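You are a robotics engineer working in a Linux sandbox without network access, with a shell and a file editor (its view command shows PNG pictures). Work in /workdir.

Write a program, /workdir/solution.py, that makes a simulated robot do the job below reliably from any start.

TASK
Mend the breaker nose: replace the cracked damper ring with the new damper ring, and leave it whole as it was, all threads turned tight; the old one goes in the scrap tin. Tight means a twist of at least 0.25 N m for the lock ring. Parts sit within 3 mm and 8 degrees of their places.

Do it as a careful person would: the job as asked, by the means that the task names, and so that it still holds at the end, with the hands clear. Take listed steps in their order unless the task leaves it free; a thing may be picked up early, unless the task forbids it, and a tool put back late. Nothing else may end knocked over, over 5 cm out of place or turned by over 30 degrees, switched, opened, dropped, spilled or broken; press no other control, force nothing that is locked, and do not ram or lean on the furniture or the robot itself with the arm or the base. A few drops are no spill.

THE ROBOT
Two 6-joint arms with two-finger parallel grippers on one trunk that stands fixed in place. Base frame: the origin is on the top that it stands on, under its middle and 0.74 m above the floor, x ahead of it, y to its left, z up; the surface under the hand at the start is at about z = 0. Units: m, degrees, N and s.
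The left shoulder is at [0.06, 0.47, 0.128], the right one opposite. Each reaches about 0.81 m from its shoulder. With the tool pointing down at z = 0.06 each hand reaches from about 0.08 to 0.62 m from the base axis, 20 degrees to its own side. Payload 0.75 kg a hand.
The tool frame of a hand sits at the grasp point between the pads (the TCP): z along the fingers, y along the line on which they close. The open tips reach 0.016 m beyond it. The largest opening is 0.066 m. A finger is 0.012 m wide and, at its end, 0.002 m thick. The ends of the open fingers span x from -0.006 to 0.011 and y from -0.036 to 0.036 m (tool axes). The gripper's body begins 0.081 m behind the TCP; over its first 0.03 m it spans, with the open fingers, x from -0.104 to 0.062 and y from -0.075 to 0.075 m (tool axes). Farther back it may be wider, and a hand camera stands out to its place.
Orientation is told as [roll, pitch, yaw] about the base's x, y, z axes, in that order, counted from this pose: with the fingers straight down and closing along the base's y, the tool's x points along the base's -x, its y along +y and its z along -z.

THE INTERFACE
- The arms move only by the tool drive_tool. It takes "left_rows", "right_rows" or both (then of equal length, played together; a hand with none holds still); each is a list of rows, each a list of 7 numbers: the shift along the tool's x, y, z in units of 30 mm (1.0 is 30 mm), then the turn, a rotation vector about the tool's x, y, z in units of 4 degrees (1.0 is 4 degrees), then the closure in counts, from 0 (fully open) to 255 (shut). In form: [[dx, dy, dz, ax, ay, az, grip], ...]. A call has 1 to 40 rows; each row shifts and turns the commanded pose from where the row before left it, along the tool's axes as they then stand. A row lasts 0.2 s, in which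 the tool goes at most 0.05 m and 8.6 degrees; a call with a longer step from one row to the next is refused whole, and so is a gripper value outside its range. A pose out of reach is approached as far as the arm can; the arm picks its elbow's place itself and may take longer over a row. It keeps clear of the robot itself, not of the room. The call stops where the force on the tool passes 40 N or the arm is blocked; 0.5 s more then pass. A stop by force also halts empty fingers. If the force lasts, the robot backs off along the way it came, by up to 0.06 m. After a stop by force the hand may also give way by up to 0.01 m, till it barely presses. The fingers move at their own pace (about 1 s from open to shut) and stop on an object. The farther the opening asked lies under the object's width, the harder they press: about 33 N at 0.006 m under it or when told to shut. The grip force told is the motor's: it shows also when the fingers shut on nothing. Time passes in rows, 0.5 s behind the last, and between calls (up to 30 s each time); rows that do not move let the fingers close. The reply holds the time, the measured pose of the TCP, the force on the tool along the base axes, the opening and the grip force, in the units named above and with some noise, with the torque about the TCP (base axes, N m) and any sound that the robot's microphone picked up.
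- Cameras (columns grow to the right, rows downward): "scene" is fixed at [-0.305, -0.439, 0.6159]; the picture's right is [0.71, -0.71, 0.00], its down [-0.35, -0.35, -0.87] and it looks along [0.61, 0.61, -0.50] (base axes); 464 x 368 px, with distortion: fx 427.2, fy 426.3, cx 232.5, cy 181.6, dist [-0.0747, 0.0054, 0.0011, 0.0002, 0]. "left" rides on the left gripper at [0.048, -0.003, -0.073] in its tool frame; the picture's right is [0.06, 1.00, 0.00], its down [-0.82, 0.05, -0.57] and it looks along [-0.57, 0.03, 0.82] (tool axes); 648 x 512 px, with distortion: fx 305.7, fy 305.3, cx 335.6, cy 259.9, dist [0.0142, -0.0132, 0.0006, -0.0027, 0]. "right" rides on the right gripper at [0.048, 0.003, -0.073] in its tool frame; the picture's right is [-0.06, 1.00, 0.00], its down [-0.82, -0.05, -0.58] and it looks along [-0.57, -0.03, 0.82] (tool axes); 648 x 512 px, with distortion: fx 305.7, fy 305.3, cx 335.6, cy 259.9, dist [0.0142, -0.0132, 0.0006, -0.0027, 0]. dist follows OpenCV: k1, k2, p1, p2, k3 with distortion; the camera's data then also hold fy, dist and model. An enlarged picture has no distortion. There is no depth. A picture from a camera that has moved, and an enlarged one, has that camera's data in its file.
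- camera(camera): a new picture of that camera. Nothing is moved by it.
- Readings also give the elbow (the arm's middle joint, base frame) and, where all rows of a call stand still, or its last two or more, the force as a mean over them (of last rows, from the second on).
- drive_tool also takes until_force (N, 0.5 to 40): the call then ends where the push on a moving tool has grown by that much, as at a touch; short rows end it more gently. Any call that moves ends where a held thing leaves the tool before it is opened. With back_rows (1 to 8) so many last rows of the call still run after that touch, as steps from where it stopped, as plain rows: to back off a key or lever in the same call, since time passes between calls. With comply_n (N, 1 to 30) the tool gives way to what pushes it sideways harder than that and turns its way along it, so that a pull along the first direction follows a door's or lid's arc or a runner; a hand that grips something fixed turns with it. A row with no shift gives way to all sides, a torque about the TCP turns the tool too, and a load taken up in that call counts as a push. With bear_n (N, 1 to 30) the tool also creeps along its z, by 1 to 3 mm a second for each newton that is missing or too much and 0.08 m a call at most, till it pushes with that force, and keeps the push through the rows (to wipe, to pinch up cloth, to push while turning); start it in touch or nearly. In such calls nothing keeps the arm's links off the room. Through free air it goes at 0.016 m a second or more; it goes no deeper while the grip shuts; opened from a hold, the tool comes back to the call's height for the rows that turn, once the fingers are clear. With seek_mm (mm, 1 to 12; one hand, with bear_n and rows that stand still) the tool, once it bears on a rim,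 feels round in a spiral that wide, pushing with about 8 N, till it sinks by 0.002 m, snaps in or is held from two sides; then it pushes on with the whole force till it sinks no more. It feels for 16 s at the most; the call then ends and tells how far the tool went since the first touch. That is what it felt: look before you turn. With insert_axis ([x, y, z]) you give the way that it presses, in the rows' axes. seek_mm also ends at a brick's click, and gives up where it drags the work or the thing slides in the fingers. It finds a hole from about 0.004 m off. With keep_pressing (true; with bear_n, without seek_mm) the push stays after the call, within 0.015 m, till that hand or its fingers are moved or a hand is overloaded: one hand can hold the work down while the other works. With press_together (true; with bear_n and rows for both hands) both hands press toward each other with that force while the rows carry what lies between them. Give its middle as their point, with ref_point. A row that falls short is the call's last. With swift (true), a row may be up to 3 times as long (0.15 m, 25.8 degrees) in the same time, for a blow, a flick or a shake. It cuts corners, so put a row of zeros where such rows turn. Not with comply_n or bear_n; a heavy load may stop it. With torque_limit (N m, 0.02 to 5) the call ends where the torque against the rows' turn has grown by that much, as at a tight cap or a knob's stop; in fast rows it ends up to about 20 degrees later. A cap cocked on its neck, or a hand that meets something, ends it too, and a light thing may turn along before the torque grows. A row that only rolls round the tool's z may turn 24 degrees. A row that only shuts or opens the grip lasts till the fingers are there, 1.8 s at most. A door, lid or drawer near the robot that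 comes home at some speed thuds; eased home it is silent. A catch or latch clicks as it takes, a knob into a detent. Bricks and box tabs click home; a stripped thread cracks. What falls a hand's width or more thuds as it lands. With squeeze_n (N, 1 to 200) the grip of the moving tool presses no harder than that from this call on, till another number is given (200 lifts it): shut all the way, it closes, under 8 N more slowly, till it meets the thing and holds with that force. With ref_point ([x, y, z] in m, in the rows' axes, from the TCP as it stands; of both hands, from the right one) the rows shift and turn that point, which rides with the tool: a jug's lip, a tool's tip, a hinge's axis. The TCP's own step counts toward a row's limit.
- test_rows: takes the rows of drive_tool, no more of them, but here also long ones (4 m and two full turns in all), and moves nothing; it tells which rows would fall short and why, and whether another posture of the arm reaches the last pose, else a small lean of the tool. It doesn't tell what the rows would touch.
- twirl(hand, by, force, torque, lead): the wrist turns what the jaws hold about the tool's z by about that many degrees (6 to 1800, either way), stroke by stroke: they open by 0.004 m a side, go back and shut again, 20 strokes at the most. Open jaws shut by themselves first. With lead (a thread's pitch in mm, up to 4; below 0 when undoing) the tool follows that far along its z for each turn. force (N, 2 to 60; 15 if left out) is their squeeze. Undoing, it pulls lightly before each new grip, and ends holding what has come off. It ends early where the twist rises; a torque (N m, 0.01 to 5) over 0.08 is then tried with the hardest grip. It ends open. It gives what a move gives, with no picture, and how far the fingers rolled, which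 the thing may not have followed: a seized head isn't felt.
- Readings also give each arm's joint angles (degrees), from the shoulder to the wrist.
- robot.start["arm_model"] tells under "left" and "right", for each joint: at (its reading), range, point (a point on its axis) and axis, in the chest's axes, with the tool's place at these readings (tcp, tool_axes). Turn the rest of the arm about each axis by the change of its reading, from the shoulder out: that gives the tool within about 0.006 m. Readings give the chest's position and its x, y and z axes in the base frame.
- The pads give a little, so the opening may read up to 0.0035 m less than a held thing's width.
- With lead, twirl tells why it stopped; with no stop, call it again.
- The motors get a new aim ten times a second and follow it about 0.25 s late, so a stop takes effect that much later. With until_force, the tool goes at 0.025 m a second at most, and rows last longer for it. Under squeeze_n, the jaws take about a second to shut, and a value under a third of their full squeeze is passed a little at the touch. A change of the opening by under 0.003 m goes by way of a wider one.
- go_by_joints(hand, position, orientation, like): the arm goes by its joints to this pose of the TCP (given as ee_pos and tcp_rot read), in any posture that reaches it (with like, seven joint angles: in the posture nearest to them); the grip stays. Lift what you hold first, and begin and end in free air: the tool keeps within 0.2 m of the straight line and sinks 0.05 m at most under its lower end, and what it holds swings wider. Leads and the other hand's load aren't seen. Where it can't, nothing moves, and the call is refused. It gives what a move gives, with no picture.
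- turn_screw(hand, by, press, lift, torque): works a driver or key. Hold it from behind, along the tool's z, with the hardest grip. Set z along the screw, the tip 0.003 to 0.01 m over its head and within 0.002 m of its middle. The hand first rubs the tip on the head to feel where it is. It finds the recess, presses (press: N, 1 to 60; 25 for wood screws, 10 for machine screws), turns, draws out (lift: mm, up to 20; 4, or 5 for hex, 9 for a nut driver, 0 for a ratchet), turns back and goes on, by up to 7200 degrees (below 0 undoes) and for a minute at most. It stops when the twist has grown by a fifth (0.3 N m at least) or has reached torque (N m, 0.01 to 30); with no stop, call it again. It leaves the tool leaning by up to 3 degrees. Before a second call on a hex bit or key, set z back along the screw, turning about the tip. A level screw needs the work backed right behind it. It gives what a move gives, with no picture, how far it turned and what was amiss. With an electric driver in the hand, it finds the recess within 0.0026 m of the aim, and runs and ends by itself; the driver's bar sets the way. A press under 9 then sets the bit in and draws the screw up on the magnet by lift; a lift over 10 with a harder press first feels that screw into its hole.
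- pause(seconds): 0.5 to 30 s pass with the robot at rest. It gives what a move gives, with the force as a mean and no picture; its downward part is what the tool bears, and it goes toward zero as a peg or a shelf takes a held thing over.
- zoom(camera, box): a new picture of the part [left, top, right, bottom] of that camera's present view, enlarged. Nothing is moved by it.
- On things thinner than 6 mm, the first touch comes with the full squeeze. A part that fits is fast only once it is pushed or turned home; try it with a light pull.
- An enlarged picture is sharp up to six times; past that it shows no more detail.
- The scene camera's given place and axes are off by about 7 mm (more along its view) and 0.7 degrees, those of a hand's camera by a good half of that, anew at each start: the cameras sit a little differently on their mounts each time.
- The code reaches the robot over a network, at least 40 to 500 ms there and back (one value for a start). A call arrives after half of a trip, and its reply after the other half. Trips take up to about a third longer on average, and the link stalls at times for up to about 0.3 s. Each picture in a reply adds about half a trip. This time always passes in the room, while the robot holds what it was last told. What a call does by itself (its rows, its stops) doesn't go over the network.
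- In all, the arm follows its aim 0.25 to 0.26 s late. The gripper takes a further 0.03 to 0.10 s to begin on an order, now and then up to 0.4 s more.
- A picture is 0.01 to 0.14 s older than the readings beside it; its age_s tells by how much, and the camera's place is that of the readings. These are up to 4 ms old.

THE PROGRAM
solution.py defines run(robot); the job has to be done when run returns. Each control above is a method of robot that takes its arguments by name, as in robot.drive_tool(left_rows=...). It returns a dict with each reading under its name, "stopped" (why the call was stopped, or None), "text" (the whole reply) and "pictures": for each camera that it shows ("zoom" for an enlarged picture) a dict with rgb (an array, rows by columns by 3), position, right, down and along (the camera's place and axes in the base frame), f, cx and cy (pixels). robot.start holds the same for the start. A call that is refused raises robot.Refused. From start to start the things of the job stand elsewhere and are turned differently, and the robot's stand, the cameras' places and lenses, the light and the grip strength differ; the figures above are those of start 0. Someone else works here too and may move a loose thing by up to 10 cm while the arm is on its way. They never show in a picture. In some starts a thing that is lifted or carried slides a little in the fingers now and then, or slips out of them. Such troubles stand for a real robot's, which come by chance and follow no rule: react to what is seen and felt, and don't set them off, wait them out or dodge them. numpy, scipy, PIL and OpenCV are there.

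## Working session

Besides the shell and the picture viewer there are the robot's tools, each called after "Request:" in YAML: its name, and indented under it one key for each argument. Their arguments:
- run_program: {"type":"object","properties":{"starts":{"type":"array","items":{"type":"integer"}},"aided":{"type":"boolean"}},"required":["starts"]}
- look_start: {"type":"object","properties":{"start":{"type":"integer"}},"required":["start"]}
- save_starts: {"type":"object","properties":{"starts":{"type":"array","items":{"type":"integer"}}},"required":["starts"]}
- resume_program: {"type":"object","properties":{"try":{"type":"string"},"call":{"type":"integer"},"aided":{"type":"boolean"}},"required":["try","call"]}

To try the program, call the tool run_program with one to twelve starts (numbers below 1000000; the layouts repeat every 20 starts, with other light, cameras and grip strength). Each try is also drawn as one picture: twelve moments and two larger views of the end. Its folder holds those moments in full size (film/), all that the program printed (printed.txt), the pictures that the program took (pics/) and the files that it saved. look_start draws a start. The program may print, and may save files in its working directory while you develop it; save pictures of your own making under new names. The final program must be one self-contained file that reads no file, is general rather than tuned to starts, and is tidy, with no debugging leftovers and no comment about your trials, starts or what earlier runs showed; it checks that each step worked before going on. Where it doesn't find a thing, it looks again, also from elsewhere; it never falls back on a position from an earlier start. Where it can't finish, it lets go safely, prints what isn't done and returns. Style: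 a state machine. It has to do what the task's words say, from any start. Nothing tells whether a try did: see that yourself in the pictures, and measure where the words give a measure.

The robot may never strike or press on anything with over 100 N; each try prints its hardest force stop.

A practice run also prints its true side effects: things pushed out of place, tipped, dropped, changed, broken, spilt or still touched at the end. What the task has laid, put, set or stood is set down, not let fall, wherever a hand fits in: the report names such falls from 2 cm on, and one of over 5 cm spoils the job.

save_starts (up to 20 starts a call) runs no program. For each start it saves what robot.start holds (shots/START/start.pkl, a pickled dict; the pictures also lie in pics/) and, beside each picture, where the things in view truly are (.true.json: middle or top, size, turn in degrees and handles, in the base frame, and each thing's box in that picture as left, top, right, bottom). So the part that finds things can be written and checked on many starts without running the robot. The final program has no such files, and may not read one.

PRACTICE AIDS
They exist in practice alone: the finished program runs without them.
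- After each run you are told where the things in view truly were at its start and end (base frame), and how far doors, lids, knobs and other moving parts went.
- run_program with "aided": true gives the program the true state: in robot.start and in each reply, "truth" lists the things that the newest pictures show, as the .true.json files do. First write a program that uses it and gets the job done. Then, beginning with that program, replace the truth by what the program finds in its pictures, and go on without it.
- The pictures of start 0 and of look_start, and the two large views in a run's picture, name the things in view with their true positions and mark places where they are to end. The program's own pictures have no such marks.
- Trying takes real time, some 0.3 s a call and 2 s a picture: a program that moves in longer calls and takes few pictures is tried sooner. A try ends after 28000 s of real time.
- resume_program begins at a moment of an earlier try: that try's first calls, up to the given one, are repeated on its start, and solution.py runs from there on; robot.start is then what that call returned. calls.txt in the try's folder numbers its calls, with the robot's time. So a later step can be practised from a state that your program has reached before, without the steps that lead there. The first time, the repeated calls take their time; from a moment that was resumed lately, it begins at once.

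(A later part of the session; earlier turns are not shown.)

Request:
run_program:
  starts: [400,401,402,404,405,407,409,410,412,414,416,419]
  aided: false

```text
start 400: the program ran to its end; ended at 626 s after 304 calls; force stops 0; side effects: none; picture: runs/040_start400/film.png
truly, at the start (base frame, m): new damper ring middle [0.289, 0.136, 0.007], turned 169.0 degrees; grip sleeve middle [0.285, 0.04, 0.105], turned -90.0 degrees; lock ring middle [0.285, 0.04, 0.127], turned -90.0 degrees; dust cap middle [0.285, 0.04, 0.145], turned -90.0 degrees; cracked damper ring middle [0.285, 0.04, 0.073], turned -90.0 degrees; scrap tin top [0.175, -0.059, 0.004], turned -86.0 degrees; breaker leaflet middle [0.532, 0.169, 0.133], turned -88.0 degrees; demolition breaker middle [0.539, -0.374, 0.04], turned -90.0 degrees; scrap tin middle [0.175, -0.059, 0.018], turned -86.0 degrees
truly, at the end (base frame, m): new damper ring middle [0.285, 0.04, 0.073], turned 22.0 degrees; thrust collar middle [0.285, 0.04, 0.084], turned -90.0 degrees; grip sleeve middle [0.285, 0.04, 0.105], turned -87.0 degrees; lock ring middle [0.285, 0.04, 0.127], turned -3.0 degrees; dust cap middle [0.285, 0.04, 0.145], turned -90.0 degrees; cracked damper ring middle [0.173, -0.06, 0.011], turned -25.0 degrees; scrap tin top [0.175, -0.059, 0.004], turned -86.0 degrees; breaker leaflet middle [0.532, 0.169, 0.133], turned -88.0 degrees; demolition breaker middle [0.539, -0.374, 0.04], turned -90.0 degrees
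The lock ring is tight: the wrist reads 0.44 N m.

start 401: the program ran to its end; ended at 588 s after 293 calls; force stops 0; side effects: none; picture: runs/040_start401/film.png
truly, at the start (base frame, m): new damper ring middle [0.219, 0.215, 0.007], turned -90.0 degrees; grip sleeve middle [0.235, -0.01, 0.105], turned -90.0 degrees; lock ring middle [0.235, -0.01, 0.127], turned -90.0 degrees; dust cap middle [0.235, -0.01, 0.145], turned -90.0 degrees; cracked damper ring middle [0.235, -0.01, 0.073], turned -90.0 degrees; scrap tin top [0.142, -0.137, 0.004], turned -94.0 degrees; breaker leaflet middle [0.487, 0.076, 0.133], turned -87.0 degrees; scrap tin middle [0.142, -0.137, 0.018], turned -94.0 degrees
truly, at the end (base frame, m): new damper ring middle [0.235, -0.01, 0.073], turned -102.0 degrees; thrust collar middle [0.235, -0.01, 0.084], turned 130.0 degrees; grip sleeve middle [0.235, -0.01, 0.105], turned -90.0 degrees; lock ring middle [0.235, -0.01, 0.127], turned 20.0 degrees; dust cap middle [0.235, -0.01, 0.145], turned -90.0 degrees; cracked damper ring middle [0.14, -0.137, 0.011], turned -163.0 degrees; scrap tin top [0.142, -0.137, 0.004], turned -94.0 degrees; demolition breaker middle [0.489, -0.424, 0.04], turned -90.0 degrees; breaker leaflet middle [0.487, 0.076, 0.133], turned -87.0 degrees; scrap tin middle [0.142, -0.137, 0.018], turned -94.0 degrees
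The lock ring is tight: the wrist reads 0.43 N m.

start 402: the program ran to its end; ended at 678 s after 297 calls; force stops 0; side effects: none; picture: runs/040_start402/film.png
truly, at the start (base frame, m): new damper ring middle [0.277, 0.255, 0.007], turned -21.0 degrees; thrust collar middle [0.235, 0.04, 0.084], turned -90.0 degrees; grip sleeve middle [0.235, 0.04, 0.105], turned -90.0 degrees; lock ring middle [0.235, 0.04, 0.127], turned -90.0 degrees; dust cap middle [0.235, 0.04, 0.145], turned -90.0 degrees; cracked damper ring middle [0.235, 0.04, 0.073], turned -90.0 degrees; scrap tin top [0.151, -0.134, 0.004], turned -91.0 degrees; breaker leaflet middle [0.469, 0.06, 0.133], turned -91.0 degrees; scrap tin middle [0.151, -0.134, 0.018], turned -91.0 degrees
truly, at the end (base frame, m): new damper ring middle [0.235, 0.04, 0.073], turned -29.0 degrees; thrust collar middle [0.235, 0.04, 0.084], turned -100.0 degrees; grip sleeve middle [0.235, 0.04, 0.105], turned -90.0 degrees; lock ring middle [0.235, 0.04, 0.127], turned 14.0 degrees; dust cap middle [0.235, 0.04, 0.145], turned -91.0 degrees; cracked damper ring middle [0.15, -0.134, 0.011], turned -156.0 degrees; scrap tin top [0.151, -0.134, 0.004], turned -91.0 degrees; demolition breaker middle [0.489, -0.374, 0.04], turned -90.0 degrees; breaker leaflet middle [0.469, 0.06, 0.133], turned -91.0 degrees; scrap tin middle [0.151, -0.134, 0.018], turned -91.0 degrees
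The lock ring is tight: the wrist reads 0.47 N m.

start 404: the program ran to its end; ended at 572 s after 295 calls; force stops 0; side effects: none; picture: runs/040_start404/film.png
truly, at the start (base frame, m): new damper ring middle [0.266, 0.086, 0.007], turned -176.0 degrees; grip sleeve middle [0.235, -0.01, 0.105], turned -90.0 degrees; lock ring middle [0.235, -0.01, 0.127], turned -90.0 degrees; dust cap middle [0.235, -0.01, 0.145], turned -90.0 degrees; cracked damper ring middle [0.235, -0.01, 0.073], turned -90.0 degrees; scrap tin top [0.193, -0.207, 0.004], turned -88.0 degrees; scrap tin middle [0.193, -0.207, 0.018], turned -88.0 degrees; demolition breaker middle [0.489, -0.424, 0.04], turned -90.0 degrees; breaker leaflet middle [0.496, 0.092, 0.133], turned -86.0 degrees
truly, at the end (base frame, m): new damper ring middle [0.235, -0.01, 0.073], turned -174.0 degrees; thrust collar middle [0.235, -0.01, 0.084], turned -90.0 degrees; grip sleeve middle [0.235, -0.01, 0.105], turned -89.0 degrees; lock ring middle [0.235, -0.01, 0.127], turned -3.0 degrees; dust cap middle [0.235, -0.01, 0.145], turned -89.0 degrees; cracked damper ring middle [0.194, -0.209, 0.011], turned -156.0 degrees; scrap tin top [0.193, -0.207, 0.004], turned -88.0 degrees; demolition breaker middle [0.489, -0.424, 0.04], turned -90.0 degrees; breaker leaflet middle [0.496, 0.092, 0.133], turned -86.0 degrees; scrap tin middle [0.193, -0.207, 0.018], turned -88.0 degrees
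The lock ring is tight: the wrist reads 0.44 N m.

start 405: the program ran to its end; ended at 687 s after 345 calls; force stops 0; side effects: none; picture: runs/040_start405/film.png
truly, at the start (base frame, m): new damper ring middle [0.315, 0.137, 0.007], turned 164.0 degrees; grip sleeve middle [0.285, 0.04, 0.105], turned -90.0 degrees; lock ring middle [0.285, 0.04, 0.127], turned -90.0 degrees; dust cap middle [0.285, 0.04, 0.145], turned -90.0 degrees; cracked damper ring middle [0.285, 0.04, 0.073], turned -90.0 degrees; scrap tin top [0.3, -0.105, 0.004], turned -92.0 degrees; scrap tin middle [0.3, -0.105, 0.018], turned -92.0 degrees; breaker leaflet middle [0.55, 0.097, 0.133], turned -87.0 degrees
truly, at the end (base frame, m): new damper ring middle [0.285, 0.04, 0.073], turned 14.0 degrees; thrust collar middle [0.285, 0.04, 0.084], turned -87.0 degrees; grip sleeve middle [0.285, 0.04, 0.105], turned -89.0 degrees; lock ring middle [0.285, 0.04, 0.127], turned -5.0 degrees; dust cap middle [0.285, 0.04, 0.145], turned 176.0 degrees; cracked damper ring middle [0.299, -0.103, 0.011], turned -39.0 degrees; scrap tin top [0.301, -0.104, 0.004], turned -92.0 degrees; demolition breaker middle [0.539, -0.374, 0.04], turned -90.0 degrees; breaker leaflet middle [0.55, 0.097, 0.133], turned -87.0 degrees; scrap tin middle [0.301, -0.104, 0.018], turned -92.0 degrees
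The lock ring is tight: the wrist reads 0.51 N m.

start 407: the program ran to its end; ended at 642 s after 293 calls; force stops 0; side effects: none; picture: runs/040_start407/film.png
truly, at the start (base frame, m): new damper ring middle [0.095, 0.196, 0.007], turned -4.0 degrees; thrust collar middle [0.185, -0.01, 0.084], turned -90.0 degrees; grip sleeve middle [0.185, -0.01, 0.105], turned -90.0 degrees; lock ring middle [0.185, -0.01, 0.127], turned -90.0 degrees; dust cap middle [0.185, -0.01, 0.145], turned -90.0 degrees; cracked damper ring middle [0.185, -0.01, 0.073], turned -90.0 degrees; scrap tin top [0.165, -0.257, 0.004], turned -96.0 degrees; breaker leaflet middle [0.363, 0.087, 0.133], turned -80.0 degrees; scrap tin middle [0.165, -0.257, 0.018], turned -96.0 degrees; demolition breaker middle [0.439, -0.424, 0.04], turned -90.0 degrees
truly, at the end (base frame, m): new damper ring middle [0.185, -0.01, 0.073], turned -26.0 degrees; thrust collar middle [0.185, -0.01, 0.084], turned -90.0 degrees; grip sleeve middle [0.185, -0.01, 0.105], turned -96.0 degrees; lock ring middle [0.185, -0.01, 0.127], turned 11.0 degrees; dust cap middle [0.185, -0.01, 0.145], turned -91.0 degrees; cracked damper ring middle [0.17, -0.256, 0.011], turned -171.0 degrees; scrap tin top [0.165, -0.257, 0.004], turned -96.0 degrees; demolition breaker middle [0.439, -0.424, 0.04], turned -90.0 degrees; breaker leaflet middle [0.363, 0.087, 0.133], turned -80.0 degrees; scrap tin middle [0.165, -0.257, 0.018], turned -96.0 degrees
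The lock ring is tight: the wrist reads 0.45 N m.

start 409: the program ran to its end; ended at 624 s after 305 calls; force stops 0; side effects: none; picture: runs/040_start409/film.png
truly, at the start (base frame, m): new damper ring middle [0.303, 0.08, 0.007], turned -21.0 degrees; thrust collar middle [0.235, -0.01, 0.084], turned -90.0 degrees; grip sleeve middle [0.235, -0.01, 0.105], turned -90.0 degrees; lock ring middle [0.235, -0.01, 0.127], turned -90.0 degrees; dust cap middle [0.235, -0.01, 0.145], turned -90.0 degrees; cracked damper ring middle [0.235, -0.01, 0.073], turned -90.0 degrees; scrap tin top [0.184, -0.189, 0.004], turned -127.0 degrees; breaker leaflet middle [0.482, 0.139, 0.133], turned -94.0 degrees; scrap tin middle [0.184, -0.189, 0.018], turned -127.0 degrees; demolition breaker middle [0.489, -0.424, 0.04], turned -90.0 degrees
truly, at the end (base frame, m): new damper ring middle [0.235, -0.01, 0.073], turned -4.0 degrees; thrust collar middle [0.235, -0.01, 0.084], turned -90.0 degrees; grip sleeve middle [0.235, -0.01, 0.105], turned -100.0 degrees; lock ring middle [0.235, -0.01, 0.127], turned 16.0 degrees; dust cap middle [0.235, -0.01, 0.145], turned -90.0 degrees; cracked damper ring middle [0.184, -0.185, 0.011], turned -13.0 degrees; scrap tin top [0.184, -0.188, 0.004], turned -127.0 degrees; demolition breaker middle [0.489, -0.424, 0.04], turned -90.0 degrees; breaker leaflet middle [0.482, 0.139, 0.133], turned -94.0 degrees; scrap tin middle [0.184, -0.188, 0.018], turned -127.0 degrees
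The lock ring is tight: the wrist reads 0.49 N m.

start 410: the program ran to its end; ended at 662 s after 330 calls; force stops 0; side effects: none; picture: runs/040_start410/film.png
truly, at the start (base frame, m): new damper ring middle [0.326, 0.128, 0.007], turned 85.0 degrees; grip sleeve middle [0.335, -0.01, 0.105], turned -90.0 degrees; lock ring middle [0.335, -0.01, 0.127], turned -90.0 degrees; dust cap middle [0.335, -0.01, 0.145], turned -90.0 degrees; cracked damper ring middle [0.335, -0.01, 0.073], turned -90.0 degrees; scrap tin top [0.444, -0.183, 0.004], turned -61.0 degrees; breaker leaflet middle [0.502, 0.149, 0.133], turned -90.0 degrees; scrap tin middle [0.444, -0.183, 0.018], turned -61.0 degrees; extension bar middle [0.035, 0.29, 0.009], turned -94.0 degrees
truly, at the end (base frame, m): new damper ring middle [0.335, -0.01, 0.073], turned -163.0 degrees; thrust collar middle [0.335, -0.01, 0.084], turned -90.0 degrees; grip sleeve middle [0.335, -0.01, 0.105], turned -90.0 degrees; lock ring middle [0.335, -0.01, 0.127], turned 15.0 degrees; dust cap middle [0.335, -0.01, 0.145], turned -91.0 degrees; cracked damper ring middle [0.443, -0.181, 0.011], turned -122.0 degrees; scrap tin top [0.446, -0.182, 0.004], turned -61.0 degrees; breaker leaflet middle [0.502, 0.149, 0.133], turned -90.0 degrees; demolition breaker middle [0.589, -0.424, 0.04], turned -90.0 degrees; scrap tin middle [0.446, -0.182, 0.018], turned -61.0 degrees
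The lock ring is tight: the wrist reads 0.44 N m.

start 412: the program ran to its end; ended at 700 s after 326 calls; force stops 0; side effects: none; picture: runs/040_start412/film.png
truly, at the start (base frame, m): new damper ring middle [0.283, 0.162, 0.007], turned 31.0 degrees; thrust collar middle [0.285, 0.04, 0.084], turned -90.0 degrees; grip sleeve middle [0.285, 0.04, 0.105], turned -90.0 degrees; lock ring middle [0.285, 0.04, 0.127], turned -90.0 degrees; dust cap middle [0.285, 0.04, 0.145], turned -90.0 degrees; cracked damper ring middle [0.285, 0.04, 0.073], turned -90.0 degrees; scrap tin top [0.212, -0.148, 0.004], turned -92.0 degrees; breaker leaflet middle [0.478, 0.076, 0.133], turned -86.0 degrees; scrap tin middle [0.212, -0.148, 0.018], turned -92.0 degrees
truly, at the end (base frame, m): new damper ring middle [0.285, 0.04, 0.073], turned 12.0 degrees; thrust collar middle [0.285, 0.04, 0.084], turned -90.0 degrees; grip sleeve middle [0.285, 0.04, 0.105], turned -90.0 degrees; lock ring middle [0.285, 0.04, 0.127], turned 5.0 degrees; dust cap middle [0.285, 0.04, 0.145], turned -91.0 degrees; cracked damper ring middle [0.211, -0.149, 0.011], turned -31.0 degrees; scrap tin top [0.212, -0.148, 0.004], turned -92.0 degrees; demolition breaker middle [0.539, -0.374, 0.04], turned -90.0 degrees; breaker leaflet middle [0.478, 0.076, 0.133], turned -86.0 degrees; scrap tin middle [0.212, -0.148, 0.018], turned -92.0 degrees
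The lock ring is tight: the wrist reads 0.46 N m.

start 414: the program ran to its end; ended at 676 s after 301 calls; force stops 0; side effects: none; picture: runs/040_start414/film.png
truly, at the start (base frame, m): new damper ring middle [0.247, -0.048, 0.007], turned -84.0 degrees; thrust collar middle [0.185, 0.04, 0.084], turned -90.0 degrees; grip sleeve middle [0.185, 0.04, 0.105], turned -90.0 degrees; lock ring middle [0.185, 0.04, 0.127], turned -90.0 degrees; dust cap middle [0.185, 0.04, 0.145], turned -90.0 degrees; cracked damper ring middle [0.185, 0.04, 0.073], turned -90.0 degrees; scrap tin top [0.136, -0.202, 0.004], turned -61.0 degrees; breaker leaflet middle [0.428, 0.077, 0.133], turned -82.0 degrees; scrap tin middle [0.136, -0.202, 0.018], turned -61.0 degrees; demolition breaker middle [0.439, -0.374, 0.04], turned -90.0 degrees
truly, at the end (base frame, m): new damper ring middle [0.185, 0.04, 0.073], turned -94.0 degrees; thrust collar middle [0.185, 0.04, 0.084], turned 60.0 degrees; grip sleeve middle [0.185, 0.04, 0.105], turned -91.0 degrees; lock ring middle [0.185, 0.04, 0.127], turned 11.0 degrees; dust cap middle [0.185, 0.04, 0.145], turned -90.0 degrees; cracked damper ring middle [0.139, -0.204, 0.011], turned -133.0 degrees; scrap tin top [0.136, -0.202, 0.004], turned -61.0 degrees; demolition breaker middle [0.439, -0.374, 0.04], turned -90.0 degrees; breaker leaflet middle [0.428, 0.077, 0.133], turned -82.0 degrees; scrap tin middle [0.136, -0.202, 0.018], turned -61.0 degrees
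The lock ring is tight: the wrist reads 0.44 N m.

start 416: the program ran to its end; ended at 907 s after 395 calls; force stops 0; side effects: none; picture: runs/040_start416/film.png
truly, at the start (base frame, m): new damper ring middle [0.295, 0.205, 0.007], turned -72.0 degrees; thrust collar middle [0.285, 0.04, 0.084], turned -90.0 degrees; grip sleeve middle [0.285, 0.04, 0.105], turned -90.0 degrees; lock ring middle [0.285, 0.04, 0.127], turned -90.0 degrees; dust cap middle [0.285, 0.04, 0.145], turned -90.0 degrees; cracked damper ring middle [0.285, 0.04, 0.073], turned -90.0 degrees; scrap tin top [0.233, -0.143, 0.004], turned -64.0 degrees; scrap tin middle [0.233, -0.143, 0.018], turned -64.0 degrees; breaker leaflet middle [0.491, 0.0, 0.133], turned -87.0 degrees; extension bar middle [-0.015, 0.34, 0.009], turned -94.0 degrees
truly, at the end (base frame, m): new damper ring middle [0.285, 0.04, 0.073], turned -85.0 degrees; thrust collar middle [0.285, 0.04, 0.084], turned 19.0 degrees; grip sleeve middle [0.285, 0.04, 0.105], turned -87.0 degrees; lock ring middle [0.285, 0.04, 0.127], turned 10.0 degrees; dust cap middle [0.285, 0.04, 0.145], turned -81.0 degrees; cracked damper ring middle [0.23, -0.141, 0.011], turned -5.0 degrees; scrap tin top [0.233, -0.143, 0.004], turned -64.0 degrees; demolition breaker middle [0.539, -0.374, 0.04], turned -90.0 degrees; scrap tin middle [0.233, -0.143, 0.018], turned -64.0 degrees; breaker leaflet middle [0.491, 0.0, 0.133], turned -87.0 degrees
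Trouble: the left arm was stopped: stopped in row 7 (left hand): the held thing left the tool; the commanded pose is now the measured one
Trouble: the left arm was stopped: stopped in row 12 (left hand): the held thing left the tool; the commanded pose is now the measured one
The lock ring is tight: the wrist reads 0.47 N m.

start 419: the program ran to its end; ended at 672 s after 317 calls; force stops 0; side effects: none; picture: runs/040_start419/film.png
truly, at the start (base frame, m): new damper ring middle [0.212, -0.129, 0.007], turned -162.0 degrees; thrust collar middle [0.235, -0.01, 0.084], turned -90.0 degrees; grip sleeve middle [0.235, -0.01, 0.105], turned -90.0 degrees; lock ring middle [0.235, -0.01, 0.127], turned -90.0 degrees; dust cap middle [0.235, -0.01, 0.145], turned -90.0 degrees; cracked damper ring middle [0.235, -0.01, 0.073], turned -90.0 degrees; scrap tin top [0.192, -0.255, 0.004], turned -91.0 degrees; scrap tin middle [0.192, -0.255, 0.018], turned -91.0 degrees; demolition breaker middle [0.489, -0.424, 0.04], turned -90.0 degrees; breaker leaflet middle [0.432, 0.112, 0.133], turned -88.0 degrees
truly, at the end (base frame, m): new damper ring middle [0.235, -0.01, 0.073], turned 151.0 degrees; thrust collar middle [0.235, -0.01, 0.084], turned 132.0 degrees; grip sleeve middle [0.235, -0.01, 0.105], turned -90.0 degrees; lock ring middle [0.235, -0.01, 0.127], turned 19.0 degrees; dust cap middle [0.235, -0.01, 0.145], turned -90.0 degrees; cracked damper ring middle [0.193, -0.256, 0.011], turned -159.0 degrees; scrap tin top [0.192, -0.255, 0.004], turned -91.0 degrees; demolition breaker middle [0.489, -0.424, 0.04], turned -90.0 degrees; breaker leaflet middle [0.432, 0.112, 0.133], turned -88.0 degrees; scrap tin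 middle [0.192, -0.255, 0.018], turned -91.0 degrees
The lock ring is tight: the wrist reads 0.44 N m.
```

View /workdir/runs/040_start416/film.png

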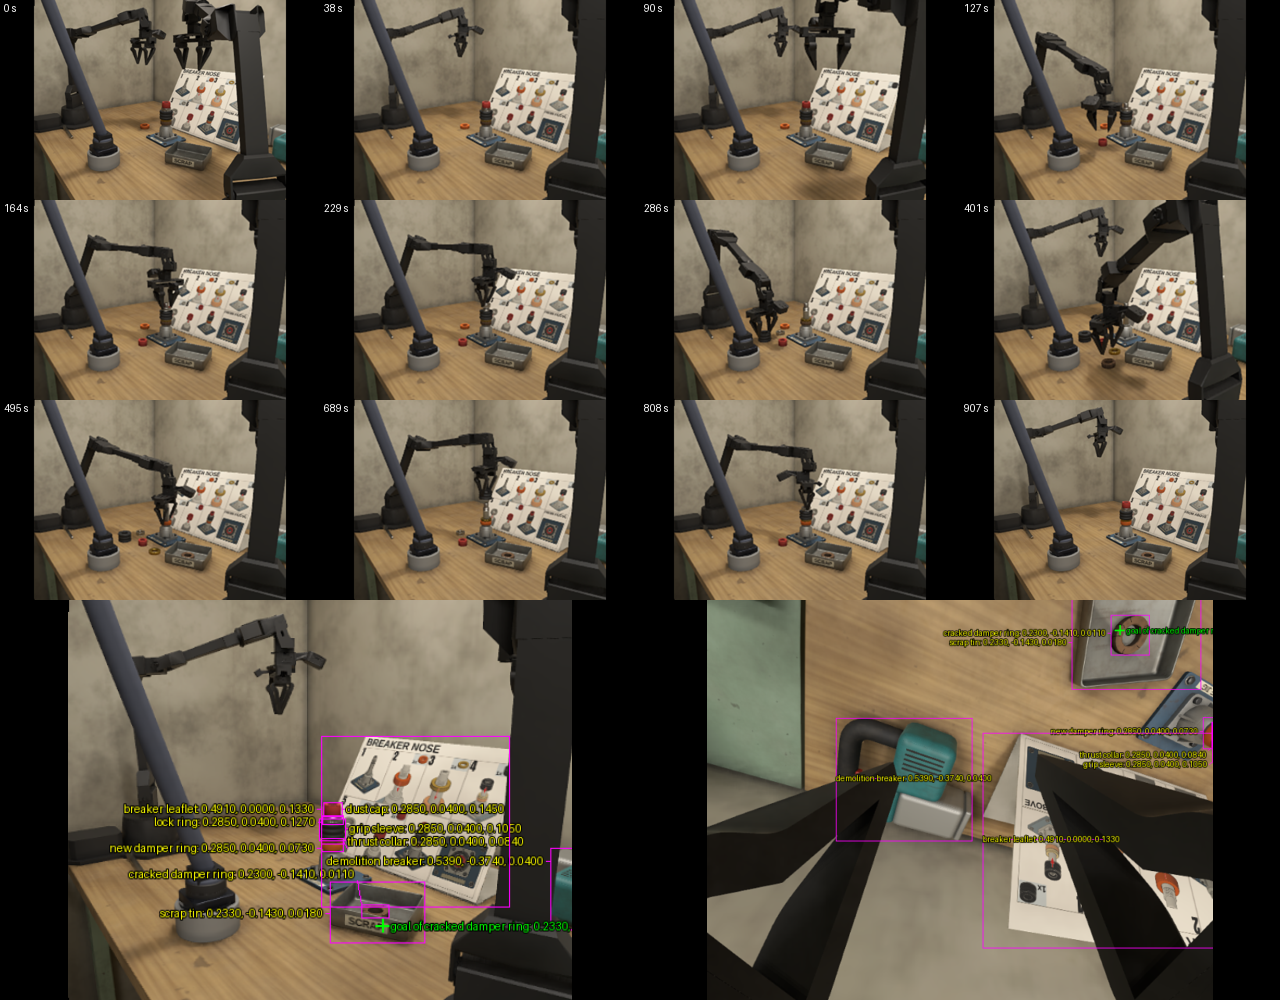

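```bash
cd /workdir && ls runs/040_start416 runs/040_start416/film; cat runs/040_start416/printed.txt; grep -n -i -E "left the tool|thud|stopped" runs/040_start416/calls.txt | cut -c1-260 | head -20; sed -n 1,5p runs/040_start416/calls.txt | cut -c1-300; for s in 400 401 402 404 405 407 409 410 412 414 416 419; do echo $s $(grep -c -i -E "thud|crack" runs/040_start$s/calls.txt); done
```

```text
runs/040_start416:
calls.txt
film
film.png
pics
printed.txt
solution.py

runs/040_start416/film:
00_0s.png
01_38s.png
02_90s.png
03_127s.png
04_164s.png
05_229s.png
06_286s.png
07_401s.png
08_495s.png
09_689s.png
10_808s.png
11_907s.png
Trouble: the left arm was stopped: stopped in row 7 (left hand): the held thing left the tool; the commanded pose is now the measured one
Trouble: the left arm was stopped: stopped in row 12 (left hand): the held thing left the tool; the commanded pose is now the measured one
The lock ring is tight: the wrist reads 0.47 N m.
1 3.0 s drive_tool
2 6.0 s drive_tool
3 8.9 s drive_tool
4 10.7 s drive_tool
5 11.1 s camera
400 0
401 0
402 0
404 0
405 0
407 0
409 0
410 0
412 0
414 0
416 0
419 0
```

```bash
cd /workdir && ls runs/040_start416/pics | grep png | tr '\n' ' '; python3 - <<'E'
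import glob, cv2, numpy as np, os
fs=sorted(glob.glob('runs/040_start416/pics/*.png'))
fs=fs[15:]
ims=[]
for f in fs:
    im=cv2.resize(cv2.imread(f),(216,171),interpolation=cv2.INTER_AREA)
    cv2.putText(im,os.path.basename(f)[:-4],(2,14),0,0.5,(0,255,255),1)
    ims.append(im)
while len(ims)%9: ims.append(np.zeros_like(ims[0]))
cv2.imwrite('v/m416.png',np.vstack([np.hstack(ims[i:i+9]) for i in range(0,len(ims),9)]))
ends=[]
for s in [400,401,402,404,405,407,409,410,412,414,416,419]:
    f=sorted(glob.glob(f'runs/040_start{s}/film/*.png'))[-1]
    im=cv2.imread(f); im=cv2.resize(im,(464,368))
    cv2.putText(im,str(s),(4,20),0,0.7,(0,255,255),2); ends.append(im)
cv2.imwrite('v/ends040.png',np.vstack([np.hstack(ends[i:i+4]) for i in range(0,12,4)]))
E
```

```text
000_left.png 000_right.png 000_scene.png 006_left.png 010_left.png 012_left.png 015_left.png 017_left.png 020_left.png 026_right.png 029_right.png 032_right.png 034_right.png 037_right.png 039_right.png 046_left.png 056_left.png 058_left.png 065_left.png 067_left.png 077_left.png 086_left.png 095_left.png 103_left.png 113_left.png 114_left.png 122_left.png 124_left.png 130_left.png 132_left.png 145_left.png 147_left.png 154_left.png 156_left.png 170_left.png 172_left.png 178_left.png 180_left.png 190_left.png 192_left.png 198_left.png 203_right.png 206_right.png 212_right.png 214_right.png 221_right.png 223_right.png 229_left.png 231_left.png 239_left.png 251_left.png 253_left.png 255_left.png 257_left.png 259_left.png 262_left.png 264_left.png 266_left.png 276_left.png 278_left.png 283_left.png 285_left.png 287_left.png 300_left.png 301_left.png 303_left.png 305_left.png 313_left.png 328_left.png 330_left.png 332_left.png 342_left.png 356_left.png 358_left.png 361_left.png 369_left.png 381_left.png 383_left.png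 392_left.png 402_left.png 411_left.png 425_left.png 427_left.png 429_left.png 434_left.png 443_left.png 
```

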